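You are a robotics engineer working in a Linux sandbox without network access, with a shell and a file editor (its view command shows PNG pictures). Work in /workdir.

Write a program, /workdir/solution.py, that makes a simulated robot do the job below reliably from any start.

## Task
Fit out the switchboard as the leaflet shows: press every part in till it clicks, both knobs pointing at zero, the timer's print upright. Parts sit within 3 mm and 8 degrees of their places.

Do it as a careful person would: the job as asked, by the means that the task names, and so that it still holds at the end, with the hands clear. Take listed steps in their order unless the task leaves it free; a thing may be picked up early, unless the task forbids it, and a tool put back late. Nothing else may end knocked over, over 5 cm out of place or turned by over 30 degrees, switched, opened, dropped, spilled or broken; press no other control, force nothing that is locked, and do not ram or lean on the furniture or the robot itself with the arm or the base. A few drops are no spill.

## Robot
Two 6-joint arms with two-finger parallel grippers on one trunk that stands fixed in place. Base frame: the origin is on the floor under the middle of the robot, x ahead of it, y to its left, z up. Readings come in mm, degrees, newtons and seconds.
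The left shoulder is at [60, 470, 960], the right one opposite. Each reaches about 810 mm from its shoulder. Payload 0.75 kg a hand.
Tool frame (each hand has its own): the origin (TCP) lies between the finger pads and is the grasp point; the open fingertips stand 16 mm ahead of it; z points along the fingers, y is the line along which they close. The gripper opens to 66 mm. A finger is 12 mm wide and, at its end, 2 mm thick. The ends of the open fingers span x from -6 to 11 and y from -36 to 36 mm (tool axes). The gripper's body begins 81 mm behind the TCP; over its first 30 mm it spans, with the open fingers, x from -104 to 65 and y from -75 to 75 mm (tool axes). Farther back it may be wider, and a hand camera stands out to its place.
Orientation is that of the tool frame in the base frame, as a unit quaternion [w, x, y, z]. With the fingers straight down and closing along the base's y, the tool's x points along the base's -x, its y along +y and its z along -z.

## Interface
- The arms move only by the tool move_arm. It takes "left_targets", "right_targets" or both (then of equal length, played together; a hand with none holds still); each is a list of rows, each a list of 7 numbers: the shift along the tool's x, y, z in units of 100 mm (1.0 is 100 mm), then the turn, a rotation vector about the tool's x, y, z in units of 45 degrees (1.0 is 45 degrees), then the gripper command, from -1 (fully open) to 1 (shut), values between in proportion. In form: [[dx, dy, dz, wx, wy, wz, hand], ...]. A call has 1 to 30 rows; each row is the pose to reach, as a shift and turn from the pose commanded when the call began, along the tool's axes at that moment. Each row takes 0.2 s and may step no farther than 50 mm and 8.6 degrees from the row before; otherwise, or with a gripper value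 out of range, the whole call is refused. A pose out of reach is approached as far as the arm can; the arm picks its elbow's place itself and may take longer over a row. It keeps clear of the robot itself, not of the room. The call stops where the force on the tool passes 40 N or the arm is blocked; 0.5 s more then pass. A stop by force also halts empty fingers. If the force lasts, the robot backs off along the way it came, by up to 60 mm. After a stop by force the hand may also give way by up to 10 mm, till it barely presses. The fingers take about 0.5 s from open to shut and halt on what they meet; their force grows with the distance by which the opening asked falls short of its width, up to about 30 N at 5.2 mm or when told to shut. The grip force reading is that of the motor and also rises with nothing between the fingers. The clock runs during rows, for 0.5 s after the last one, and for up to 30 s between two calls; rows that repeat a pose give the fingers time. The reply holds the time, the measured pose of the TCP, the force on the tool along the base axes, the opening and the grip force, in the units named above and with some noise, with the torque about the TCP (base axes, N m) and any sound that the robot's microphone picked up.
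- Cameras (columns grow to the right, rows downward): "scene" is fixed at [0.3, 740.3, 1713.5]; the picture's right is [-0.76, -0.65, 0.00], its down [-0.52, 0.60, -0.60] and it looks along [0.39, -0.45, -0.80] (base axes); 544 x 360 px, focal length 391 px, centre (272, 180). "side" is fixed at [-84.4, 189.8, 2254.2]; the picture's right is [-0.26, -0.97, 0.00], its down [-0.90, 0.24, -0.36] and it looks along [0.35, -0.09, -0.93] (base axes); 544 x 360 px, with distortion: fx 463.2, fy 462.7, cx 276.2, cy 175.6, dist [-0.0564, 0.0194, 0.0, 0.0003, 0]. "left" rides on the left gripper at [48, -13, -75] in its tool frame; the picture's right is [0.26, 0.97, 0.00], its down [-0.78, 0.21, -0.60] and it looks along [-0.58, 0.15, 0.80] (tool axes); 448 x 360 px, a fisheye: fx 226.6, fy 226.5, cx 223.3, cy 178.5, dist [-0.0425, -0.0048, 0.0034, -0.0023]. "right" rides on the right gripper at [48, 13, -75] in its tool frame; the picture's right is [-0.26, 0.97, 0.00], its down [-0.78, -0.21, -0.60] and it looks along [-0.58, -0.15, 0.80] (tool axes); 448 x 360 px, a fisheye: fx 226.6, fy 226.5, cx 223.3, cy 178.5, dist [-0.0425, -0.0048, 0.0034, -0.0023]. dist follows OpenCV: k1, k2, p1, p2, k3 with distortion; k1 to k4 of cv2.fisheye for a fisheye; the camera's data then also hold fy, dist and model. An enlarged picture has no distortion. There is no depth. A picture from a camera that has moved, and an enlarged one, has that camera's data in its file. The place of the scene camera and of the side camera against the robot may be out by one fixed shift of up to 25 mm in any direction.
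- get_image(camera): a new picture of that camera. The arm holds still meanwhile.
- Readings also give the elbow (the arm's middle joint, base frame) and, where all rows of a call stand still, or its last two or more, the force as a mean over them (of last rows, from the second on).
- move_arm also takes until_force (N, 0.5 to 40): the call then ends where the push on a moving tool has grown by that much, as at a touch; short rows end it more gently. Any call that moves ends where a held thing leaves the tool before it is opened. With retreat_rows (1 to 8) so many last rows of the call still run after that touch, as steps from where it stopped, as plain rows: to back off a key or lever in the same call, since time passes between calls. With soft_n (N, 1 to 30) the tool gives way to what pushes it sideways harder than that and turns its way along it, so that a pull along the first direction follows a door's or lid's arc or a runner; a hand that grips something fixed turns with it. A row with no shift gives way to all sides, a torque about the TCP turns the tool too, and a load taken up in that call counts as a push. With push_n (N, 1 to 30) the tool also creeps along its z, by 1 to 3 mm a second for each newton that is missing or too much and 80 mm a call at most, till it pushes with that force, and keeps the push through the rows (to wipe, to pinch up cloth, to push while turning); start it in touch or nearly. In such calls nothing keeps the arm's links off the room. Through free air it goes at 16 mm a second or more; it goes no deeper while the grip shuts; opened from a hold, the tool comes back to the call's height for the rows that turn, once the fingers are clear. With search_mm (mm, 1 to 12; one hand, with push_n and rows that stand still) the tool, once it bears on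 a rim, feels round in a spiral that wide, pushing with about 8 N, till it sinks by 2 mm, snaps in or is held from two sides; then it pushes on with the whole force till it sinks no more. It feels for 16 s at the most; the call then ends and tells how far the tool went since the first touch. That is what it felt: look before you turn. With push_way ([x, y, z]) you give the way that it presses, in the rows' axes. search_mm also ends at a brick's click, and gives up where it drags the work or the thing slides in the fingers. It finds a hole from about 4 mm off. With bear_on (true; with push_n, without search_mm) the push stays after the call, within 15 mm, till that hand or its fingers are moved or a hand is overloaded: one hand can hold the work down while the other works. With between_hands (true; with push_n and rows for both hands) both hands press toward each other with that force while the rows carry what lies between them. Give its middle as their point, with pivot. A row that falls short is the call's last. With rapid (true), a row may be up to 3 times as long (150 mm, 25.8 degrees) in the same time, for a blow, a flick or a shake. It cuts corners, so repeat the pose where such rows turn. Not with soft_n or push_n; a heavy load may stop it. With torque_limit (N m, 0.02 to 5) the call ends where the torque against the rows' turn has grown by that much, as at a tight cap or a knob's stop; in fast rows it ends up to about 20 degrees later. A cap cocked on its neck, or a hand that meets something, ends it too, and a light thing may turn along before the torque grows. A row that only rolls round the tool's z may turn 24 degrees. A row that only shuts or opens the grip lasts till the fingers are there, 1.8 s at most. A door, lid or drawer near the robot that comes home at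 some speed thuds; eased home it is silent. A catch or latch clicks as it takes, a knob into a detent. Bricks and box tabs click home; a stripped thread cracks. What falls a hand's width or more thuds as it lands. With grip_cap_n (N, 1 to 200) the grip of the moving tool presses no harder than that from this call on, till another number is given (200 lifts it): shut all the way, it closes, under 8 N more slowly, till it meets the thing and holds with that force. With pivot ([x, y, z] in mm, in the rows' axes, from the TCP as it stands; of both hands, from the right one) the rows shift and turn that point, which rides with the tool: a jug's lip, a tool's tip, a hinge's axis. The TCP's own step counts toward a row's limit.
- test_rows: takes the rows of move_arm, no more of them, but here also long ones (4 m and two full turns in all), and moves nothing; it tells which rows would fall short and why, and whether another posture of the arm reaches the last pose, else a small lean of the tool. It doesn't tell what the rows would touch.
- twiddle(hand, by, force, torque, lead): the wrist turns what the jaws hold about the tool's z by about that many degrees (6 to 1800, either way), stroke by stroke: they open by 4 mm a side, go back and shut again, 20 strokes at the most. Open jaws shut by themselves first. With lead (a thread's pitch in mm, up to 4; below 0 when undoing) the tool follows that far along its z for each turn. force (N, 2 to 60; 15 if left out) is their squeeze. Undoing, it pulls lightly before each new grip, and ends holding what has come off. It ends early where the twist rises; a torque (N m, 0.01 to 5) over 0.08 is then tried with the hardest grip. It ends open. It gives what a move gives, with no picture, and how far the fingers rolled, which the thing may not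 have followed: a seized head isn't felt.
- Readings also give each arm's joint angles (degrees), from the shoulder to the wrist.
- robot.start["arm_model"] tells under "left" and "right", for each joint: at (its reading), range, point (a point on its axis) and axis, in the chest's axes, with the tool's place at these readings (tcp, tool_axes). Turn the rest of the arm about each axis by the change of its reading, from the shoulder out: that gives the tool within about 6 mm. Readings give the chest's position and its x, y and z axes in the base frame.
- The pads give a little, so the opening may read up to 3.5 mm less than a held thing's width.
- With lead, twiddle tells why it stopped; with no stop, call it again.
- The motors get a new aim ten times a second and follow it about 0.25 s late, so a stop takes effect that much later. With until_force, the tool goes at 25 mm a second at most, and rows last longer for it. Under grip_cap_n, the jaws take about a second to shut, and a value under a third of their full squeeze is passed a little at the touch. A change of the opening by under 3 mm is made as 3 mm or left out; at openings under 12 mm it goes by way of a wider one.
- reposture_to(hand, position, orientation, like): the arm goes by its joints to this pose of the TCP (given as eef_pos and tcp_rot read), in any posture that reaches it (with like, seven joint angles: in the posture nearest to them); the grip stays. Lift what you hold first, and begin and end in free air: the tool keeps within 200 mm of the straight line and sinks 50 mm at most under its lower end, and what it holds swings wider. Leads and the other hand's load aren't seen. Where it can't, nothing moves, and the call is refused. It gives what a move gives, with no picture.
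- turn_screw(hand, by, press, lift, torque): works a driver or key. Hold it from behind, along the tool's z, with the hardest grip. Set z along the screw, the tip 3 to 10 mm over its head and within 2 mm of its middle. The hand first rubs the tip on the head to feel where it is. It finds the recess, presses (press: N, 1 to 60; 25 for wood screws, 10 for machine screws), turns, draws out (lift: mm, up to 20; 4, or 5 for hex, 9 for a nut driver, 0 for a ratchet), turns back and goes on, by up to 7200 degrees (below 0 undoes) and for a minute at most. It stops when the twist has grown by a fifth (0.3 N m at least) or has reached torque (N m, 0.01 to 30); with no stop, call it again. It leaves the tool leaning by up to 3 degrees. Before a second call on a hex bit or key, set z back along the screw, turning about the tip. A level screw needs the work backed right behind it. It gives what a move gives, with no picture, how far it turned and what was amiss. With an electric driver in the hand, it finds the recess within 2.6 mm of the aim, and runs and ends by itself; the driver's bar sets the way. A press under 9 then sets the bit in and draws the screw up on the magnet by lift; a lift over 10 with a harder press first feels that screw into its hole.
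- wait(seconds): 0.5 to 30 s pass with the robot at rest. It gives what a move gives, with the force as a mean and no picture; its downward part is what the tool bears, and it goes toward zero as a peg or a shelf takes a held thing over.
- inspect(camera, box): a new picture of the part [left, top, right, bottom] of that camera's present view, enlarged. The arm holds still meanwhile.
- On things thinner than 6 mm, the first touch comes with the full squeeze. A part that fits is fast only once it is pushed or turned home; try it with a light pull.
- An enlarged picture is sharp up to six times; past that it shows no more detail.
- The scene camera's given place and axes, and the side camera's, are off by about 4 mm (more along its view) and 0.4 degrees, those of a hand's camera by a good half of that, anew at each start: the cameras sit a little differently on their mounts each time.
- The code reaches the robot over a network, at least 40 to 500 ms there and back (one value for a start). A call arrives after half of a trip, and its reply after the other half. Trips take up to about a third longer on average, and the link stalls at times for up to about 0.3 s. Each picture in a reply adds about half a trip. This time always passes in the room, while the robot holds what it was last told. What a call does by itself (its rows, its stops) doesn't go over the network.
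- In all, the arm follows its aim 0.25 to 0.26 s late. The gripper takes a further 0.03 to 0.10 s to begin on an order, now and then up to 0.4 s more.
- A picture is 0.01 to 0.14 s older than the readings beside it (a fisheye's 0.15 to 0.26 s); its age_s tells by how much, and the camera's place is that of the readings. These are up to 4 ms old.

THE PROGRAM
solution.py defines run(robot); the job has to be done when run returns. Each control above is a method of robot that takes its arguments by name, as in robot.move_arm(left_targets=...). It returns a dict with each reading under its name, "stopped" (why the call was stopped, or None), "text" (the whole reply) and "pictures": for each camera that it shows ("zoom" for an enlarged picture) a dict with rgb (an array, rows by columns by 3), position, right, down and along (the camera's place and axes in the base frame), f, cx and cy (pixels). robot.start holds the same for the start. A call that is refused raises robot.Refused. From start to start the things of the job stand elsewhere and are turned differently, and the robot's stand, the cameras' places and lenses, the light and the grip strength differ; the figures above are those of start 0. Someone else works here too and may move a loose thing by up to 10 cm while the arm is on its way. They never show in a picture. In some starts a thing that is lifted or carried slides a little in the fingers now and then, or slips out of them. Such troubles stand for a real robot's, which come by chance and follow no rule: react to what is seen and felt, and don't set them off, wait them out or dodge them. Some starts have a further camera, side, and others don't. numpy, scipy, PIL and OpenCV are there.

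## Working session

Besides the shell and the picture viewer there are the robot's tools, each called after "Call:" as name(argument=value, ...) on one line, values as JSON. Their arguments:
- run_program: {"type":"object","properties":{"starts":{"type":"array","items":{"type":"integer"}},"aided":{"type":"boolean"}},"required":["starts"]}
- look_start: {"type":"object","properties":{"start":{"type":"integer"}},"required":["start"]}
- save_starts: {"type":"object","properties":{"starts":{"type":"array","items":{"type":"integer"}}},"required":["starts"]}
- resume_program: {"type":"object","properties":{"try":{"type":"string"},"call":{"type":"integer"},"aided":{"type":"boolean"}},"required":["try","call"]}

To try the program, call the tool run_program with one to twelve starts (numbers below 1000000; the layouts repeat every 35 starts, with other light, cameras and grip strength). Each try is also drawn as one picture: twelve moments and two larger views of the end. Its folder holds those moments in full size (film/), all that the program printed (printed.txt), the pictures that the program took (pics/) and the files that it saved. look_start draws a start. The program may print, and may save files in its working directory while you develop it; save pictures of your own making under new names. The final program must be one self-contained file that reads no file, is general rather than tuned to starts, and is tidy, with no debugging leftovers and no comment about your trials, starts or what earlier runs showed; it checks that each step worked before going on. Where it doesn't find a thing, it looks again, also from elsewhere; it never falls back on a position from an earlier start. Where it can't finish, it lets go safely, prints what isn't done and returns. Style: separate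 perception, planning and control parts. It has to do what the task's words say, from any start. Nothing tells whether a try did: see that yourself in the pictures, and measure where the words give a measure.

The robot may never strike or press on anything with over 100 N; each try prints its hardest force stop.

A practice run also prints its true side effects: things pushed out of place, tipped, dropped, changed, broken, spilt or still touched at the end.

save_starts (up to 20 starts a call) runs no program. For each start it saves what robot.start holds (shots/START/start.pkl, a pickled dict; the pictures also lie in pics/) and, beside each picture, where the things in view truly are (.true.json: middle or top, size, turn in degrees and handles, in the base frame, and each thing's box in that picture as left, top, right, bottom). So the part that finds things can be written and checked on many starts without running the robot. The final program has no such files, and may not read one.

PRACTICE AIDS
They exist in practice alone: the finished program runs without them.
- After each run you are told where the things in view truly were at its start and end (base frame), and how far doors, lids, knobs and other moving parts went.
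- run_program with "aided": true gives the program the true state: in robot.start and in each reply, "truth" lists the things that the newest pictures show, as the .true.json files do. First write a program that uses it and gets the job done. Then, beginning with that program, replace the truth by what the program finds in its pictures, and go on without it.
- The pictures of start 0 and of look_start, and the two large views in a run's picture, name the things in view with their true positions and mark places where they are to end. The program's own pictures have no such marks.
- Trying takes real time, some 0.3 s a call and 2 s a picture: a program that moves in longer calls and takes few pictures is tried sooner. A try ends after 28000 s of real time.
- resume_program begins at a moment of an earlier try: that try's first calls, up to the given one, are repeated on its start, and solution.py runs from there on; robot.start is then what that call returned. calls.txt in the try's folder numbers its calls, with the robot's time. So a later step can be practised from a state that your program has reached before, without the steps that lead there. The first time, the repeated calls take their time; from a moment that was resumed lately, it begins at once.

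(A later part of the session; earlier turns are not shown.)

```bash
cd /workdir; wc -l src/*.py rec.py trk.py; cat src/a_geom.py src/b_shape.py
```

```text
    68 src/a_geom.py
   122 src/b_shape.py
   131 src/c_view.py
   202 src/d_models.py
   292 src/e_find.py
   156 src/f_kin.py
   382 src/g_plan.py
   240 src/h_arm.py
   331 src/i_skills.py
   183 src/j_job.py
    51 rec.py
    47 trk.py
  2205 total
import contextlib
import functools
import itertools

import cv2
import numpy as np
from scipy.spatial import ConvexHull
from scipy.spatial.transform import Rotation


# ======================================================================================
# Geometry.  Lengths are mm, angles degrees, poses 4x4 matrices.
# ======================================================================================

def unit(v):
    return v / np.maximum(np.linalg.norm(v, axis=-1, keepdims=True), 1e-9)


def pose(at=(0, 0, 0), axes=np.eye(3)):
    T = np.eye(4)
    T[:3, :3], T[:3, 3] = axes, at
    return T


def shift(x, y, z):
    return pose((x, y, z))


def turn(axis, degrees):
    """The turn about an axis, for one angle or many."""
    i, j = {"x": (1, 2), "y": (2, 0), "z": (0, 1)}[axis]
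    c, s = np.cos(np.radians(degrees)), np.sin(np.radians(degrees))
    T = np.zeros(np.shape(degrees) + (4, 4)) + np.eye(4)
    T[..., i, i], T[..., i, j], T[..., j, i], T[..., j, j] = c, -s, s, c
    return T


def inverse(T):
    return pose(-T[:3, :3].T @ T[:3, 3], T[:3, :3].T)


def apply(T, points):
    return np.asarray(points, float) @ T[:3, :3].T + T[:3, 3]


def step_pose(step):
    """The pose for a shift and a rotation vector, given as six numbers."""
    return pose(step[:3], cv2.Rodrigues(np.radians(np.asarray(step[3:], float)))[0])


def pose_step(T):
    return np.r_[T[:3, 3], Rotation.from_matrix(T[:3, :3]).as_rotvec(degrees=True)]


def gap(A, B):
    """Distance and angle between two poses."""
    step = pose_step(inverse(A) @ B)
    return np.linalg.norm(step[:3]), np.linalg.norm(step[3:])


def heading(v):
    return np.degrees(np.arctan2(v[1], v[0]))


def wrap(degrees, period=360.0):
    return (degrees + period / 2) % period - period / 2


class Shape:
    """A rigid thing made of rounded boxes, upright cylinders and dark marks on top faces.

    boxes: (middle, size, rounding); cylinders: (x, y, radius, bottom, top, rounding);
    patches: (middle, size, sign) and discs: (middle, radius, sign) are flat, and darker (sign 1)
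    or lighter (sign -1) than what is round them.
    """

    def __init__(self, boxes=(), cylinders=(), patches=(), discs=(), spacing=2.0):
        self.boxes = [(np.array(c, float), np.array(s, float) / 2, r) for c, s, r in boxes]
        self.cylinders = list(cylinders)
        self.spacing = spacing
        ridges = [e for box in self.boxes for e in self._box_ridges(*box)]
        ridges += [e for cylinder in self.cylinders for e in self._rims(*cylinder)]
        self.ridges = [np.concatenate(column) for column in zip(*ridges)]
        marks = [e for patch in patches for e in self._patch_edges(*patch)]
        marks += [self._disc_edge(*disc) for disc in discs]
        self.marks = [np.concatenate(column) for column in zip(*marks)]
        self.solids = [middle + half * list(itertools.product((-1, 1), repeat=3)) for middle, half, _ in self.boxes]
        self.solids += [np.concatenate([(x, y, z) + (radius - less) * self._round(radius) for z, less in
                                        ((bottom, 0), (top - 0.6 * r, 0), (top, 0.6 * r))])
                        for x, y, radius, bottom, top, r in self.cylinders]
        self.corners = np.concatenate(self.solids or [np.zeros((0, 3))])

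    def _along(self, half):
        n = int(np.clip(np.sqrt(half * 8) / self.spacing * 2, 2, 60))
        return ((np.arange(n) + 0.5) / n * 2 - 1)[:, None] * half

    def _round(self, radius):
        n = int(np.clip(np.sqrt(radius) * 16 / self.spacing, 8, 60))
        angle = (np.arange(n) + 0.5) / n * 2 * np.pi
        return np.c_[np.cos(angle), np.sin(angle), 0 * angle]

    def _box_ridges(self, middle, half, r):
        axes = np.eye(3)
        for k, si, sj in itertools.product(range(3), (-1, 1), (-1, 1)):
            i, j = (k + 1) % 3, (k + 2) % 3
            core = middle + si * (half[i] - r) * axes[i] + sj * (half[j] - r) * axes[j]
            core = core + self._along(half[k] - r) * axes[k]
            ones = np.ones((len(core), 1))
            yield core, ones * si * axes[i], ones * sj * axes[j], ones * r

    def _rims(self, x, y, radius, bottom, top, r):
        out = self._round(radius)
        ones = np.ones((len(out), 1))
        for z, way, rounding in ((top, 1, r), (bottom, -1, 0.0)):
            core = np.array([x, y, z - way * rounding]) + out * (radius - rounding)
            yield core, out, ones * [0, 0, way], ones * rounding

    def _patch_edges(self, middle, size, sign):
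        axes = np.eye(3)
        for i, way in itertools.product(range(2), (-1, 1)):
            at = middle + way * size[i] / 2 * axes[i] + self._along(size[1 - i] / 2) * axes[1 - i]
            yield at, np.ones((len(at), 1)) * way * sign * axes[i]

    def _disc_edge(self, middle, radius, sign):
        out = self._round(radius)
        return middle + out * radius, out * sign

    def outline(self, eye):
        """Edge points as seen from eye: (points, tangents, outward directions, kind, seen).

        Kind 0 is a silhouette, 1 a crease between two faces, 2 a mark that is lighter outward.
        """
        parts = []
        if self.ridges:
            core, a, b, r = self.ridges
            ray = eye - core
            da, db = (ray * a).sum(1, keepdims=True), (ray * b).sum(1, keepdims=True)
            crease = (da > 0) & (db > 0)
            out = unit(np.where(crease, a + b, a * np.abs(db) + b * np.abs(da)))
            grazing = np.minimum(da, db) < 0.08 * np.linalg.norm(ray, axis=1, keepdims=True)
            sharp = ~crease | ((r < 1.1) & ~grazing)
            seen = ((da > 0) | (db > 0)) & sharp
            parts.append((core + r * out, np.cross(a, b), out, crease[:, 0] * 1, seen[:, 0]))
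        for x, y, radius, bottom, top, r in self.cylinders:
            z = self._along((top - r - bottom) / 2) + (top - r + bottom) / 2
            flat = (eye - [x, y, 0]) * [1, 1, 0]
            cos = min(radius / max(np.linalg.norm(flat), 1e-6), 1.0)
            for way in (-1, 1):
                out = unit(flat) * cos + way * np.sqrt(1 - cos ** 2) * np.cross([0, 0, 1], unit(flat))
                ones = np.ones((len(z), 1))
                parts.append((np.array([x, y, 0]) + radius * out + z * [0, 0, 1], ones * [0, 0, 1],
                              ones * out, np.zeros(len(z), int),
                              np.full(len(z), cos < 1 and top - r - bottom > 4)))
        if self.marks:
            at, out = self.marks
            parts.append((at, np.cross([0, 0, 1], out), out, np.full(len(at), 2),
                          unit(eye - at)[:, 2] > 0.25))
        return [np.concatenate(column) for column in zip(*parts)]

    def hides(self, eye, points, grow=0.0):
        """Which of the points this shape covers, seen from eye."""
        ray = points - eye
        ray = np.where(np.abs(ray) < 1e-9, 1e-9, ray)
        covered = np.zeros(len(points), bool)
        for middle, half, r in self.boxes:
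            half = half + grow - 0.3 * r
            a, b = (middle - half - eye) / ray, (middle + half - eye) / ray
            near, far = np.minimum(a, b).max(1), np.maximum(a, b).min(1)
            covered |= (near < far) & (near < 1) & (far > 0)
        for x, y, radius, bottom, top, r in self.cylinders:
            flat, off = ray[:, :2], eye[:2] - [x, y]
            aa, bb = (flat ** 2).sum(1), flat @ off
            root = bb ** 2 - aa * (off @ off - (radius + grow - 0.3 * r) ** 2)
            width = np.sqrt(np.maximum(root, 0))
            a, b = (bottom - grow - eye[2]) / ray[:, 2], (top + grow - 0.3 * r - eye[2]) / ray[:, 2]
            near = np.maximum((-bb - width) / aa, np.minimum(a, b))
            far = np.minimum((-bb + width) / aa, np.maximum(a, b))
            covered |= (root > 0) & (near < far) & (near < 1) & (far > 0)
        return covered

    def distance(self, points):
        """Distance of each point from the shape, below zero inside it."""
        def outside(d):
            return np.linalg.norm(np.maximum(d, 0), axis=-1) + np.minimum(d.max(-1), 0)

        distances = [outside(np.abs(points - middle) - half + r) - r for middle, half, r in self.boxes]
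        for x, y, radius, bottom, top, r in self.cylinders:
            out, z = np.hypot(points[..., 0] - x, points[..., 1] - y) - radius, points[..., 2]
            distances.append(np.maximum(outside(np.stack([out + r, z - top + r], -1)) - r, bottom - z))
        return np.min(distances, axis=0)
```

```bash
cd /workdir; cat src/c_view.py src/d_models.py
```

```text
class View:
    """One picture with its lens and its camera's pose."""

    def __init__(self, picture):
        self.rgb = np.asarray(picture["rgb"])
        self.model, self.dist = picture.get("model"), picture.get("dist")
        self.focal = np.array([picture["f"], picture.get("fy", picture["f"])], float)
        self.centre = np.array([picture["cx"], picture["cy"]], float) - 0.5
        axes = np.array([picture["right"], picture["down"], picture["along"]], float).T
        self.pose = pose(picture["position"], Rotation.from_matrix(axes).as_matrix())
        self.tone = cv2.GaussianBlur(self.rgb.astype(np.float32) / 255, (0, 0), 0.7)

    def pixels(self, points):
        """Pixels of points that are given in the camera's axes."""
        if self.model == "fisheye":
            r = np.maximum(np.hypot(points[:, 0], points[:, 1]), 1e-9)
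            angle = np.minimum(np.arctan2(r, points[:, 2]), 1.4)
            bent = angle * (1 + sum(k * angle ** (2 * i + 2) for i, k in enumerate(self.dist)))
            flat = points[:, :2] * (bent / r)[:, None]
        else:
            flat = points[:, :2] / np.maximum(points[:, 2:], 1e-3)
            if self.dist is not None:
                k1, k2, p1, p2, k3 = self.dist
                x, y = flat.T
                r2 = np.minimum(x * x + y * y, 2.0)
                flat = flat * (1 + r2 * (k1 + r2 * (k2 + r2 * k3)))[:, None] + np.c_[
                    2 * p1 * x * y + p2 * (r2 + 2 * x * x), p1 * (r2 + 2 * y * y) + 2 * p2 * x * y]
        return flat * self.focal + self.centre

    def shows(self, points, border=3):
        """Which points (camera's axes) fall inside the picture."""
        uv = self.pixels(points)
        size = np.array(self.rgb.shape[1::-1])
        inside = ((uv > border) & (uv < size - 1 - border)).all(1) & (points[:, 2] > 10)
        if self.model == "fisheye":
            inside &= np.linalg.norm(uv - self.centre, axis=1) < 0.495 * size[0] - border
        return inside

    def sample(self, image, uv):
        uv = uv.astype(np.float32)
        return cv2.remap(image, uv[..., 0], uv[..., 1], cv2.INTER_LINEAR, borderMode=cv2.BORDER_REPLICATE)


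class EdgeMatch:
    """The edges of a picture that lie near a shape's outline, for one guess of its pose."""

    def __init__(self, view, shape, seen_at, reach, covered=None):
        eye = inverse(seen_at)[:3, 3]
        points, tangents, outward, kind, seen = shape.outline(eye)
        self.index = np.flatnonzero(seen & view.shows(apply(seen_at, points)))
        self.index = self.index[~shape.hides(eye, points[self.index], grow=-0.15)]
        if covered is not None and len(self.index):
            self.index = self.index[~covered(apply(seen_at, points[self.index]))]
        points, tangents, outward, kind = (a[self.index] for a in (points, tangents, outward, kind))
        self.points, self.kind, self.view, self.seen_at = points, kind, view, seen_at
        self.count = len(points)
        if not self.count:
            return
        self.uv = self._pixels(points)
        along = unit(self._pixels(points + 0.1 * tangents) - self.uv)
        self.normal = along[:, ::-1] * [1, -1]
        outward = self._pixels(points + 0.1 * outward) - self.uv
        self.normal *= np.where((outward * self.normal).sum(1) < 0, -1, 1)[:, None]
        self._find_edges(along, int(np.ceil(reach)) + 1)
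        self.slope = np.stack([((self._pixels(apply(step_pose(0.01 * e), points)) - self.uv)
                                * self.normal).sum(1) / 0.01 for e in np.eye(6)], 1)

    def _pixels(self, points):
        return self.view.pixels(apply(self.seen_at, points))

    def _find_edges(self, along, reach):
        steps = np.arange(-reach - 0.5, reach + 1)
        line = self.uv[:, None] + steps[None, :, None] * self.normal[:, None]
        profile = sum(self.view.sample(self.view.tone, line + s * along[:, None]) for s in (-1.5, 0, 1.5)) / 3
        change = np.diff(profile, axis=1) / np.sqrt(4 * profile.mean((1, 2), keepdims=True) + 0.1)
        grey = change.mean(2)
        hue = np.linalg.norm(change - grey[..., None], axis=2)
        response = np.where(self.kind[:, None] == 2, np.maximum(grey, 0), np.hypot(grey, 1.5 * hue))
        before, middle, after = response[:, :-2], response[:, 1:-1], response[:, 2:]
        peak = (middle > before) & (middle >= after)
        strength = np.where(peak, middle ** 2 / (middle ** 2 + 0.015 ** 2), 0)
        offset = np.arange(1 - reach, reach) + np.clip(
            0.5 * (before - after) / np.minimum(before - 2 * middle + after, -1e-9), -0.5, 0.5)
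        best = np.argsort(-np.where(peak, middle, 0), axis=1)[:, :4]
        self.offset = np.take_along_axis(offset, best, 1)
        self.strength = np.take_along_axis(strength, best, 1)

    def pull(self, step, sigma):
        """Each point's offset to its edge and its weight, once the shape has moved by step."""
        miss = self.offset - (self.slope @ step)[:, None]
        weight = self.strength * np.exp(-0.5 * (miss / sigma) ** 2)
        total = weight.sum(1)
        offset = (weight * self.offset).sum(1) / np.maximum(total, 1e-12)
        return offset, total / (total + 0.15) * np.where(self.kind == 1, 0.4, 1.0)

    def support(self, sigma=1.0):
        """The share of the outline that lies on an edge."""
        if not self.count:
            return 0.0
        near = (self.strength * np.exp(-0.5 * (self.offset / sigma) ** 2)).max(1)
        return np.average(near, weights=np.where(self.kind == 1, 0.3, 1.0))


def fit_shape(sights, shape, guess, slack, reaches=(10, 5, 3, 2)):
    """Lay a shape's outline on the edges in some pictures.

    sights: (view, camera's pose, covered) each; slack: how far the guess may be off, along and about
    the shape's own axes.  Gives the pose, the share of outline found and the pose's spread.
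    """
    T, prior = guess, np.diag(1 / np.asarray(slack, float) ** 2)
    normal = prior
    for reach in reaches:
        matches = [EdgeMatch(view, shape, inverse(camera) @ T, reach, covered)
                   for view, camera, covered in sights]
        matches = [m for m in matches if m.count]
        moved, step = pose_step(inverse(guess) @ T), np.zeros(6)
        for sigma in np.geomspace(reach / 2, max(reach / 5, 0.7), 6):
            normal, rhs = prior.copy(), -prior @ moved
            for m in matches:
                offset, weight = m.pull(step, sigma)
                weighted = m.slope.T * weight / (2 * sigma) ** 2
                normal += weighted @ m.slope
                rhs += weighted @ offset
            step = np.linalg.solve(normal, rhs)
        T = T @ step_pose(step)
    matches = [EdgeMatch(view, shape, inverse(camera) @ T, 3, covered) for view, camera, covered in sights]
    count = sum(m.count for m in matches)
    support = sum(m.support() * m.count for m in matches) / count if count > 12 else 0.0
    return T, support, np.linalg.inv(normal)


# ======================================================================================
# The things of the job.  The board's frame lies in the middle of its face, x away from
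# the robot.  A part's frame lies where it bears on its seat, with the board's axes.
# ======================================================================================

TABLE_HEIGHT = 740.0
TABLE = ((-195, 430), (-455, 455))      # the table top round the board, which is bolted to it
DECK = ((-200, 200), (-900, 900), (0, 845))     # the robot's own, with some room to spare
BOARD_SIZE = (220, 340, 40)
SOCKET_HEIGHT = 13.7
# y, length, width, distance of the slots from the middle, slot's size
SOCKETS = ((135, 66, 30, 18, (3.9, 17.2)), (75, 66, 30, 18, (3.9, 17.2)), (15, 52, 26, 13, (3.9, 13.2)),
           (-40, 38, 28, 9, (3.5, 18)), (-90, 38, 28, 9, (3.5, 18)))
SOCKET_ROW, POST_ROW = 55, -50
LAMPS, SHAFTS, RING = (135, 87, 39), (-12, -68), (-45, -125)


def board_shape():
    length, width, height = BOARD_SIZE
    boxes = [((0, 0, -height / 2 - 0.3), (length, width, height), 3)]
    patches = [((0, 0, 0), (length - 12, width - 12), -1)]
    cylinders, dots = [(*RING, 20.9, 0, SOCKET_HEIGHT, 0.5)], []
    for y, length, width, apart, slot in SOCKETS:
        boxes.append(((SOCKET_ROW, y, SOCKET_HEIGHT / 2), (length, width, SOCKET_HEIGHT), 0.3))
        patches += [((SOCKET_ROW + side * apart, y, SOCKET_HEIGHT), slot, 1) for side in (-1, 1)]
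    for y in LAMPS:
        cylinders += [(POST_ROW, y, 13, 0, 2.8, 1.2), (POST_ROW, y, 8, 2.8, 14, 3)]
    for y in SHAFTS:
        cylinders += [(POST_ROW, y, 6.9, 0, 2.7, 1.2), (POST_ROW, y, 2.9, 2.7, 14, 1.5)]
        dots += [((POST_ROW + 19.05 * np.cos(a), y + 19.05 * np.sin(a), 0), 1.0, 1)
                 for a in np.radians(np.arange(45, 360, 45))]
    return Shape(boxes, cylinders, patches, dots, spacing=2.5)


BOARD = board_shape()
BOARD_BLOCK = Shape([((0, 0, -BOARD_SIZE[2] / 2), BOARD_SIZE, 0.1)])


LEAFLET_SIZE, LEAFLET_LEAN = (420, 297), 27.0
# The leaflet's frame lies in the middle of its bottom edge, z up its face
LEAFLET = Shape([((0, 0, LEAFLET_SIZE[1] / 2), (2, *LEAFLET_SIZE), 0.1)])


def leaflet_solids(leaflet, wider=0.0):
    """The leaflet and the prop behind it, in strips."""
    width, height = LEAFLET_SIZE
    top = apply(leaflet, [0, 0, height])
    strips = [apply(leaflet, [(0, side * (width / 2 + wider), z) for side in (-1, 1) for z in (low, low + 11)])
              for low in range(0, height, 11)]
    return strips + [np.r_[strips[-1], strips[-1] + 2 * (top - leaflet[:3, 3]) * [1, 1, 0]]]


UPRIGHT, UPSIDE_DOWN = np.eye(4), turn("x", 180)
ON_FLANK = [turn("x", -90), turn("x", 90)]
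TIPPED = [turn("x", -100.6), turn("x", 100.6)]      # a fuse on its flank, its top sunk to the table
ON_END = [turn("z", 90) @ turn("y", 90), turn("z", 90) @ turn("y", -90)]


class Kind:
    """A sort of part.

    tint: its colour against the table's (see Tints); body: which of its solids have that colour;
    plug: how far it travels from the mouth of its seat till it is home; period: the turn about its
    axis after which it looks the same, 0 for any; holds: where the fingers may take it, each as a
    pose with y along their closing, and the width there; stances: how it may be put down.
    """

    def __init__(self, name, shape, tint, body, plug, period, holds, stances):
        self.name, self.shape, self.tint, self.body = name, shape, tint, body
        self.plug, self.period = plug, period
        self.holds, self.stances = holds, stances
        self.round = not shape.boxes
        self.bottom, self.top = shape.corners[:, 2].min(), shape.corners[:, 2].max()
        self.middle = np.array([0, 0, (self.bottom + self.top) / 2])
        self.radius = np.linalg.norm(shape.corners - self.middle, axis=1).max()
        self.girth = np.median(np.ptp(np.concatenate([shape.solids[i] for i in body]), axis=0))


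def across(height, direction, width):
    return shift(0, 0, height) @ turn("z", direction - 90), width


def endwise(x, bottom, top):
    return shift(x, 0, (bottom + top) / 2) @ turn("x", 90), top - bottom


def all_round(height, width, top):
    return [across(height, direction, width) for direction in range(0, 180, 15)] + [endwise(0, 0, top)]


def bladed(name, tint, coloured, base, body, blade, apart, holds, stances):
    """A part with a base, a body on it and two blades under it; base and body end in their rounding."""
    boxes = [((0, 0, base[2] / 2), base[:3], base[3]), ((0, 0, base[2] + body[2] / 2), body[:3], body[3])]
    boxes += [((side * apart, 0, -blade[2] / 2), blade, 0.1) for side in (-1, 1)]
    top = base[2] + body[2]
    holds = holds + [endwise(0, 0, top)] + [endwise(side * apart, -blade[2], top) for side in (-1, 1)]
    return Kind(name, Shape(boxes, spacing=1.5), tint, coloured, blade[2], 180, holds, stances)


def lens(colour, tint):
    shape = Shape(cylinders=[(0, 0, 11.5, 0, 19.2, 6.6)], spacing=1.5)
    return Kind(colour + " lens", shape, tint, (0,), 10, 0, all_round(10.5, 23, 19.2), [UPRIGHT, ON_FLANK[0]])


PORCELAIN_FUSE = bladed("porcelain fuse", (0.21, 0.1, 0.72), (0, 1), (58, 24, 12, 3), (46, 18, 16, 3), (2.5, 16, 12), 18,
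                        [across(9.5, 0, 58), across(23, 0, 46), across(10, 90, 24), across(22, 90, 18)],
                        [UPRIGHT] + TIPPED + ON_FLANK)
SMALL_FUSE = bladed("small fuse", (0.63, -0.11, -0.5), (0, 1), (44, 20, 12, 3), (32, 14, 16, 3), (2.5, 12, 12), 13,
                    [across(9.5, 0, 44), across(23, 0, 32), across(10, 90, 20), across(22, 90, 14)],
                    [UPRIGHT] + TIPPED + ON_FLANK)
RELAY = bladed("relay", (0.66, -0.69, 0.08), (1,), (30, 23, 4.3, 0.6), (29, 22, 31.7, 2), (2, 17, 8), 9,
               [across(height, *way) for height in (15, 25) for way in ((0, 29), (90, 22))],
               [UPRIGHT] + ON_FLANK + ON_END)
TIMER_CASE, TIMER_PLUG = ((0, 0, 22.5), (45, 44.5, 45), 2.7), (0, 0, 11.6, -10.5, 0, 0.1)
TIMER = Kind("timer", Shape([TIMER_CASE], [TIMER_PLUG], spacing=1.5), (0.15, 0.15, 0.35), (0,), 10.5, 360,
             [across(22, 0, 45), across(22, 90, 45), endwise(0, -10.5, 45)], [UPRIGHT] + ON_FLANK + ON_END)
CUBE = Shape([TIMER_CASE])
CUBE_TURNS = [pose(TIMER_CASE[0], axes) @ inverse(pose(TIMER_CASE[0]))
              for axes in Rotation.create_group("O").as_matrix()]
PLUG_AND_DIAL = Shape(cylinders=[TIMER_PLUG], discs=[((4.2, 0, 45.2), 12.7, 1)], spacing=1.0)
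RED_LENS = lens("red", (1.3, -0.06, -0.3))
YELLOW_LENS = lens("yellow", (0.4, -1.3, 0.05))
GREEN_LENS = lens("green", (-0.73, -0.54, -0.3))
POINTER = [((6.05, 0, 19.9), (10, 2.4), -1)]
POINTER_SHAPE = Shape(patches=POINTER, spacing=0.7)
KNOB = Kind("knob", Shape(cylinders=[(0, 0, 13.4, 0, 12, 1.2), (0, 0, 12.55, 1, 19.5, 0.2)],
                          patches=POINTER, spacing=1.5), (0.17, 0.11, -0.75), (0, 1), 11, 360,
            all_round(11, 27.5, 19.5), [UPRIGHT, ON_FLANK[0]])

# What the leaflet asks for, in its order: each seat's kind of part and its pose on the board
SEATS = [(kind, shift(SOCKET_ROW, socket[0], SOCKET_HEIGHT))
         for kind, socket in zip((PORCELAIN_FUSE, PORCELAIN_FUSE, SMALL_FUSE, RELAY, RELAY), SOCKETS)]
SEATS += [(TIMER, shift(*RING, SOCKET_HEIGHT))]
SEATS += [(kind, shift(POST_ROW, y, 5)) for kind, y in zip((RED_LENS, YELLOW_LENS, GREEN_LENS), LAMPS)]
SEATS += [(KNOB, shift(POST_ROW, y, 3)) for y in SHAFTS]
KINDS = list(dict.fromkeys(kind for kind, _ in SEATS))


def resting(kind, x, y, attitude):
    """The pose of a part that rests in some attitude with its middle over (x, y)."""
    return grounded(kind, shift(x, y, 0) @ attitude @ pose(-kind.middle))


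def grounded(kind, T):
    """A part's pose, raised or lowered till the part rests on the table."""
    return shift(0, 0, TABLE_HEIGHT - apply(T, kind.shape.corners)[:, 2].min()) @ T


class Part:
    """One part: its pose, and whether its marks have still to be seen.

    Once it is plugged in: its seat, its place (the pose on the board that it is to have), and whether it is home.
    """

    def __init__(self, kind, at, doubtful=False):
        self.kind, self.at, self.doubtful = kind, at, doubtful
        self.seat, self.place, self.home = None, None, False

    @property
    def middle(self):
        return apply(self.at, self.kind.middle)

    def solids(self):
        return [apply(self.at, solid) for solid in self.kind.shape.solids]


class Bench:
    """What is known of the things on the table."""

    def __init__(self, calibration):
        self.calibration, self.leaflet, self.parts = calibration, None, []

    @property
    def board(self):
        return self.calibration.board()

    def fixtures(self):
        """The robot's deck, the board, the wall, and the leaflet or all the room that it might take."""
        board = self.board
        wall = list(itertools.product((TABLE[0][1] - 10, 900), (-900, 900), (0, 900)))
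        if self.leaflet is None:
            leaflet = leaflet_solids(board @ shift(130, 0, -BOARD_SIZE[2]) @ turn("y", LEAFLET_LEAN), 140)
        else:
            leaflet = leaflet_solids(self.leaflet)
        deck = np.array(list(itertools.product(*DECK)), float)
        return [apply(board, solid) for solid in BOARD.solids + [wall]] + leaflet + [deck]

    def hides(self, eye, points, grow=0.0):
        """Which of the points lie behind the board or the leaflet, seen from eye."""
        screens = [(BOARD_BLOCK, self.board)] + [(LEAFLET, self.leaflet)] * (self.leaflet is not None)
        return np.any([shape.hides(apply(inverse(T), eye), apply(inverse(T), points), grow) for shape, T in screens], 0)

    def solids(self, without=()):
        return self.fixtures() + [solid for part in self.parts if part not in without for solid in part.solids()]

    def distance(self, points, without=None):
        """How far each point is from the table and from what stands on it."""
        things = [(BOARD, self.board)] + [(LEAFLET, self.leaflet)] * (self.leaflet is not None)
        things += [(part.kind.shape, part.at) for part in self.parts if part is not without
                   and np.linalg.norm(points - part.middle, axis=-1).min() < 60]
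        return np.min([shape.distance(apply(inverse(T), points)) for shape, T in things]
                      + [points[..., 2] - TABLE_HEIGHT + 3], axis=0)
```

```bash
cd /workdir; cat src/e_find.py
```

```text
def plan_view(view, camera, frame, half, scale, covered=None):
    """The picture laid on the xy plane of a frame (rows along x, columns along y), and where it is valid."""
    x, y = np.meshgrid(*(np.arange(-h, h + 1e-6, scale) for h in half), indexing="ij")
    points = apply(inverse(camera) @ frame, np.c_[x.ravel(), y.ravel(), 0 * x.ravel()])
    valid = view.shows(points)
    if covered is not None:
        valid[valid] = ~covered(points[valid])
    return view.sample(view.tone, view.pixels(points).reshape(*x.shape, 2)), valid.reshape(x.shape)


def board_pattern(scale):
    """How light the board and the table round it look from above."""
    x, y = np.meshgrid(*(np.arange(-h, h + 1e-6, scale) for h in (130, 190)), indexing="ij")
    pattern = np.full(x.shape, 0.4, np.float32)
    pattern[(abs(x) < BOARD_SIZE[0] / 2 + 3) & (abs(y) < BOARD_SIZE[1] / 2 + 3)] = 0.2
    pattern[(abs(x) < BOARD_SIZE[0] / 2 - 6) & (abs(y) < BOARD_SIZE[1] / 2 - 6)] = 0.8
    for middle, length, width, _, _ in SOCKETS[3:]:
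        pattern[(abs(x - SOCKET_ROW) < length / 2) & (abs(y - middle) < width / 2)] = -0.4
    pattern[np.hypot(x - RING[0], y - RING[1]) < 21] = -0.4
    return cv2.GaussianBlur(pattern, (0, 0), 1.0)


def search_board(view, camera, covered, lean):
    """The board's pose, with no guess of it; the camera may lean by some degrees more than it is said to."""
    scale, half = 5.0, (350, 450)
    pattern, found = board_pattern(scale), []
    leans = (-lean, 0, lean) if lean else (0,)
    for about_x, about_y, yaw in itertools.product(leans, leans, range(-30, 31, 6)):
        eye = pose(camera[:3, 3])
        frame = (eye @ turn("x", about_x) @ turn("y", about_y) @ inverse(eye)
                 @ shift(480, 0, TABLE_HEIGHT + BOARD_SIZE[2]) @ turn("z", yaw))
        colour, valid = plan_view(view, camera, frame, half, scale, covered)
        valid = valid.astype(np.float32)
        light = colour.mean(2) * valid

        def total(image, weight):
            return cv2.matchTemplate(image, weight, cv2.TM_CCORR)

        ones = np.ones_like(pattern)
        count = np.maximum(total(valid, ones), 1)
        a, b = total(light, ones), total(valid, pattern)
        spread = (total(light ** 2, ones) - a * a / count) * (total(valid, pattern ** 2) - b * b / count)
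        score = (total(light, pattern) - a * b / count) / np.sqrt(np.maximum(spread, 1.0))
        score *= np.minimum(count / pattern.size / 0.7, 1)
        _, best, _, (column, row) = cv2.minMaxLoc(score)
        at = (np.array([row, column]) + (np.array(pattern.shape) - 1) / 2) * scale - half
        found.append((best, frame @ shift(*at, 0)))
    found.sort(key=lambda f: -f[0])
    slack = (20, 20, 20, lean + 0.5, lean + 0.5, 6)
    fits = [fit_shape([(view, camera, covered)], BOARD, guess, slack, (10, 7, 5, 3, 2)) for _, guess in found[:5]]
    return max(fits, key=lambda fit: fit[1])




class Tints:
    """A picture laid on a plane, in colours that are relative to the bare table's.

    tint has three channels, all logarithms: red over green, blue over green, and lightness.
    valid marks the points that have nothing but the table, or what lies on it, behind them.
    """

    def __init__(self, sight, bench, frame, half, scale):
        view, camera, covered = sight
        self.frame, self.half, self.scale, self.eye = frame, np.array(half), scale, camera[:3, 3]
        colour, self.valid = plan_view(view, camera, frame, half, scale, covered)
        ground = self.behind(np.argwhere(self.valid), TABLE_HEIGHT + 8)
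        x, y, _ = apply(inverse(bench.board), ground).T
        on_table = (x > TABLE[0][0] - 8) & (x < TABLE[0][1]) & (y > TABLE[1][0] - 8) & (y < TABLE[1][1] + 8)
        self.valid[self.valid] = on_table & ~bench.hides(self.eye, ground, grow=5)
        log = np.log(colour + 0.12 * colour.mean(2, keepdims=True) + 0.01)
        tint = np.dstack([log[..., 0] - log[..., 1], log[..., 2] - log[..., 1], log.mean(2)])
        greenish = self.valid & (tint[..., 0] + tint[..., 1] < -0.28)
        bare = np.median(tint[greenish], axis=0) if greenish.any() else np.zeros(3)
        weight = (greenish & (np.linalg.norm((tint - bare)[..., :2], axis=2) < 0.12)).astype(np.float32)

        def spread(image):
            return cv2.blur(cv2.blur(image, (int(70 / scale),) * 2), (int(70 / scale),) * 2)

        self.tint = tint - (spread(tint * weight[..., None]) + 0.01 * bare) / (spread(weight)[..., None] + 0.01)

    def behind(self, cells, height):
        """The points at some height that show in these cells (row, column)."""
        ray = apply(self.frame, np.c_[cells * self.scale - self.half, np.zeros(len(cells))]) - self.eye
        return self.eye + ray * ((height - self.eye[2]) / np.minimum(ray[:, 2:], -1e-3))

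    def cells(self, points):
        eye, points = apply(inverse(self.frame), self.eye), apply(inverse(self.frame), points)
        return ((eye + (points - eye) * eye[2] / (eye[2] - points[:, 2:]))[:, :2] + self.half) / self.scale

    def unlike(self, tint):
        """How far each point is from a colour, in light or in shade."""
        hue, strength = np.array(tint[:2]), np.linalg.norm(tint[:2])
        fade = np.clip(self.tint[..., :2] @ hue / max(strength ** 2, 1e-6), 0.75, 1.25)
        off = np.linalg.norm(self.tint[..., :2] - fade[..., None] * hue, axis=2) / (0.055 + 0.1 * strength)
        darker = tint[2] - self.tint[..., 2]
        return np.hypot(off, np.maximum(darker / 0.4, -darker / 0.2))

    def shows(self, kind):
        """From 0 to 1: whether each point has the colour of that kind of part and not the table's."""
        own = self.unlike(kind.tint)
        return np.clip(3.5 - own, 0, 1) * np.clip(0.5 + self.unlike((0, 0, 0)) - own, 0, 1) * self.valid


def whole_table(sight, bench):
    return Tints(sight, bench, bench.board @ shift(110, 0, 10 - BOARD_SIZE[2]), (320, 470), 2.5)


def find_leaflet(sights, bench):
    """The leaflet's pose and the share of its outline that is seen."""
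    frame, half = bench.board @ shift(200, 0, -BOARD_SIZE[2]), (130, 450)
    pictures = [Tints(sight, bench, frame, half, 2.5) for sight in sights]
    white = sum(np.clip(p.tint[..., 2] - 0.3, -0.3, 0.3) * p.valid for p in pictures).astype(np.float32)
    x, y = np.meshgrid(np.arange(-50, 51, 2.5), np.arange(-250, 251, 2.5), indexing="ij")
    guesses = []
    for yaw in range(-9, 10, 3):
        behind = x + y * np.tan(np.radians(yaw))
        pattern = np.where((behind > 0) & (abs(y) < LEAFLET_SIZE[0] / 2), 1, -1) * (abs(behind) < 25)
        _, score, _, (column, row) = cv2.minMaxLoc(cv2.matchTemplate(white, pattern.astype(np.float32), cv2.TM_CCORR))
        foot = np.array([row, column]) * 2.5 + (50, 250) - half
        guesses.append((score, frame @ shift(*foot, 0) @ turn("z", yaw) @ turn("y", LEAFLET_LEAN)))
    fits = [fit_shape(sights, LEAFLET, guess, (6, 15, 3, 0.7, 0.5, 2), (10, 7, 4, 3))
            for _, guess in sorted(guesses, key=lambda guess: -guess[0])[:3]]
    return max(fits, key=lambda fit: fit[1])[:2]


def spot_parts(tints, kinds):
    """(strength, kind, point) for each blot of a kind's colour and about its size, the best first."""
    spots = []
    for kind in kinds:
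        size = int(round(kind.girth / tints.scale))
        shows = tints.shows(kind).astype(np.float32)
        wide = (3 * size,) * 2
        around = cv2.blur(shows, wide) / (cv2.blur(tints.valid.astype(np.float32), wide) + 0.01)
        strength = cv2.GaussianBlur(shows, (0, 0), size / 4) - 1.5 * around
        peaks = (strength > 0.25) & (strength == cv2.dilate(strength, np.ones((size + 1, size + 1))))
        spots += [(value, kind, point) for value, point
                  in zip(strength[peaks], tints.behind(np.argwhere(peaks), TABLE_HEIGHT + kind.girth / 2))]
    return sorted(spots, key=lambda spot: -spot[0])


class Closeup:
    """The evidence for one kind of part in a picture, round a point."""

    def __init__(self, sight, bench, kind, point):
        self.sight, self.kind, self.point = sight, kind, point
        toward = unit(sight[1][:3, 3] - point)
        right = unit(np.cross(sight[1][:3, 1], toward))
        frame = pose(point, np.array([right, np.cross(toward, right), toward]).T)
        self.reach = int(kind.radius * 1.25) + 2
        self.tints = tints = Tints(sight, bench, frame, (self.reach + 25,) * 2, 1.0)
        self.own = tints.shows(kind)
        self.bare = np.clip(3 - tints.unlike((0, 0, -0.1)), 0, 1) * tints.valid * (1 - self.own)
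        self.other = tints.valid - self.own - self.bare
        self.for_body = (self.own - self.bare - 0.3 * self.other).astype(np.float32)
        self.for_trim = (self.other - 0.5 * self.bare - 0.5 * self.own).astype(np.float32)

    def silhouette(self, T, size, corner=0):
        """Masks of the part's coloured body and of its other pieces."""
        image = np.zeros((size, size), np.uint8)
        solids = [(i, apply(T, solid)) for i, solid in enumerate(self.kind.shape.solids)]
        for i, solid in sorted(solids, key=lambda s: -np.linalg.norm(s[1].mean(0) - self.tints.eye)):
            cells = np.round((self.tints.cells(solid) - corner) * 16).astype(np.int32)
            cv2.fillConvexPoly(image, cv2.convexHull(cells[:, ::-1].copy()), 1 if i in self.kind.body else 2, shift=4)
        return (image == 1).astype(np.float32), (image == 2).astype(np.float32)

    def guesses(self, attitudes):
        """Resting poses in these attitudes, each slid to where its silhouette fits best, the best first."""
        found = []
        for attitude in attitudes:
            T = resting(self.kind, 0, 0, attitude)
            height = apply(T, self.kind.middle)[2]
            start = self.tints.behind(self.tints.half[None], height)[0]
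            body, trim = self.silhouette(shift(*start[:2], 0) @ T, 2 * self.reach + 1, 25)
            score = (cv2.matchTemplate(self.for_body, body, cv2.TM_CCORR)
                     + cv2.matchTemplate(self.for_trim, trim, cv2.TM_CCORR))
            _, best, _, (column, row) = cv2.minMaxLoc(score)
            middle = self.tints.behind(np.array([[row, column]]) + self.reach, height)[0]
            found.append((best, shift(*middle[:2], 0) @ T))
        return [T for _, T in sorted(found, key=lambda f: -f[0])]

    def overlap(self, T):
        """How well the silhouette and the colours in the picture agree, from 0 to 1."""
        body, trim = self.silhouette(T, len(self.own))
        inside = body + trim
        agreed = (body * (self.own + 0.6 * self.other) + trim * (self.other + 0.3 * (self.bare + self.own))).sum()
        spilt = ((cv2.dilate(inside, np.ones((21, 21))) - inside) * (self.own + self.other)).sum()
        return agreed / (max((inside * self.tints.valid).sum(), 0.6 * inside.sum()) + spilt)

    def fit(self, guess):
        """The part's pose near a guess, and how well it fits, from 0 to 1."""
        level, pixel = abs(guess[2, :3]), self.sight[0].focal[0] / np.linalg.norm(self.point - self.tints.eye)
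        slack = np.r_[4 - 2 * level, 0.7 + 6 * level]
        T = fit_shape([self.sight], self.kind.shape, guess, slack, (3 * pixel, 1.5 * pixel, 4))[0]
        T, support = fit_marked(self.sight, self.kind, T, slack)
        return T, np.sqrt(support * self.overlap(T))

    def locate(self):
        """The same with no guess: the part may rest in any way."""
        fits = [(T, quality * likely) for attitudes, likely in attitudes_of(self.kind)
                for T, quality in map(self.fit, self.guesses(attitudes)[:1 + len(attitudes) // 10])]
        return max(fits, key=lambda fit: fit[1])


@functools.lru_cache(None)
def attitudes_of(kind):
    """The ways in which a part of that kind can rest, by stance, each with a weight for how likely it is."""
    period = 10 if kind.round else 90 if kind is TIMER else 180
    stances = [(UPRIGHT, period, 1.0 if kind.round else 0.95), (UPSIDE_DOWN, period, 0.9),
               (ON_FLANK[0], 360, 0.9 if kind.round else 1.0)]
    stances += [(ON_END[0], 360, 0.95)] * (kind is RELAY) + [(TIPPED[0], 360, 0.98)] * kind.name.endswith("fuse")
    return [([turn("z", yaw) @ stance for yaw in range(0, span, 10)], likely) for stance, span, likely in stances]


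def settled_attitudes(kind, T):
    """The attitudes in which a part may have come to rest from a pose that is close to them."""
    attitude, up = pose(axes=T[:3, :3]), T[2, :3]
    return [attitude @ step_pose(np.r_[0, 0, 0, np.degrees(np.cross(stance[2, :3], up))])
            for stance in kind.stances if stance[2, :3] @ up > 0.96] or [attitude]


def read_pointer(sight, T):
    """The turn about its axis that brings a knob's pose in line with its pointer; None if that isn't seen."""
    view, camera, covered = sight
    if unit(apply(inverse(T), camera[:3, 3]) - (0, 0, KNOB.top))[2] < 0.2:
        return None
    line, contrasts = np.array([(x, 0, 19.9) for x in range(3, 11)]), {}
    for angle in range(0, 360, 3):
        ends = [apply(inverse(camera) @ T @ turn("z", angle + half), line) for half in (0, 180)]
        light, dark = (view.sample(view.tone, view.pixels(end)[None]).mean() + 0.01 for end in ends)
        contrasts[angle] = np.log(light / dark) * all((view.shows(end) & ~covered(end)).mean() > 0.7 for end in ends)
    return max(contrasts, key=contrasts.get) if max(contrasts.values()) > 0.6 else None


def read_timer(sight, T):
    """The turn of the timer's cube that explains its plug and dial best, the evidence for that turn,
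    and its lead over the next best.  The pose is left as it is unless the picture is against it."""
    view, camera, covered = covered_by(sight, CUBE, T, -0.3)
    scores = []
    for cube_turn in CUBE_TURNS:
        match, score = EdgeMatch(view, PLUG_AND_DIAL, inverse(camera) @ T @ cube_turn, 5, covered), 0.0
        if match.count:
            near = (match.strength ** 2 * np.exp(-0.125 * match.offset ** 2)).max(1)
            score = (near - 0.4) @ np.where(match.kind == 1, 0.3, 1.0)
        scores.append(score)
    best = np.argmax(np.array(scores) + [8 * np.allclose(cube_turn, UPRIGHT) for cube_turn in CUBE_TURNS])
    return CUBE_TURNS[best], scores[best], scores[best] - np.delete(scores, best).max()


def marks_show(sight, kind, T):
    """Whether a sight leaves no doubt about how a part is turned."""
    if kind is KNOB:
        return read_pointer(sight, T) is not None
    return kind is not TIMER or read_timer(sight, T)[2] > 10


def fit_marked(sight, kind, T, slack):
    """The last step in fitting a part, which heeds its marks: the pose, and the share of outline found."""
    mend, trust = UPRIGHT, 1.0
    angle = read_pointer(sight, T) if kind is KNOB else None
    if angle is not None:
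        guess = T @ turn("z", angle)
        pointer = fit_shape([sight], POINTER_SHAPE, guess, (1.5, 1.5, 0.1, 0.1, 0.1, 12), (8, 5, 3, 3))[0]
        mend, slack = turn("z", angle + pose_step(inverse(guess) @ pointer)[5]), np.r_[slack[:5], 0.05]
    if kind is TIMER:
        mend, evidence, _ = read_timer(sight, T)
        trust = np.interp(evidence, (-5, 3), (0.4, 1))
    T, support, _ = fit_shape([sight], kind.shape, T @ mend, (slack.reshape(2, 3) @ abs(mend[:3, :3])).ravel(), (4, 3))
    return T, support * trust


def fit_held(sight, kind, guess, closing):
    """The pose of a part in the fingers, which close along that axis of the part, and its share of outline found."""
    slack = np.r_[3 - 1.5 * abs(closing), 1.2 + 4 * abs(closing)]
    starts = [pose(kind.middle) @ step_pose(np.r_[0, 0, 0, angle * closing]) @ pose(-kind.middle) for angle in (0, -8, 8)]
    starts += [shift(0, 0, z) for z in (-3, 3)]
    fits = [fit_shape([sight], kind.shape, guess @ start, slack, (20, 12, 8, 5, 3)) for start in starts]
    return fit_marked(sight, kind, max(fits, key=lambda fit: fit[1] - 0.004 * sum(gap(fit[0], guess)))[0], slack)


def fit_seated(sight, kind, goal):
    """The pose of a part that is more or less deep in its seat, and its share of outline found."""
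    slack = np.array([0.8, 0.8, 3, 1.5, 1.5, 4])
    fits = [fit_shape([sight], kind.shape, goal @ shift(0, 0, z), slack, (14, 8, 5, 3)) for z in (0, 4, 8, 12)]
    return fit_marked(sight, kind, max(fits, key=lambda fit: fit[1])[0], np.ones(6))


def covered_by(sight, shape, T, grow=2.0):
    """The sight, less what a shape in that pose hides."""
    view, camera, covered = sight
    into = inverse(T) @ camera
    return view, camera, lambda points: covered(points) | shape.hides(into[:3, 3], apply(into, points), grow)
```

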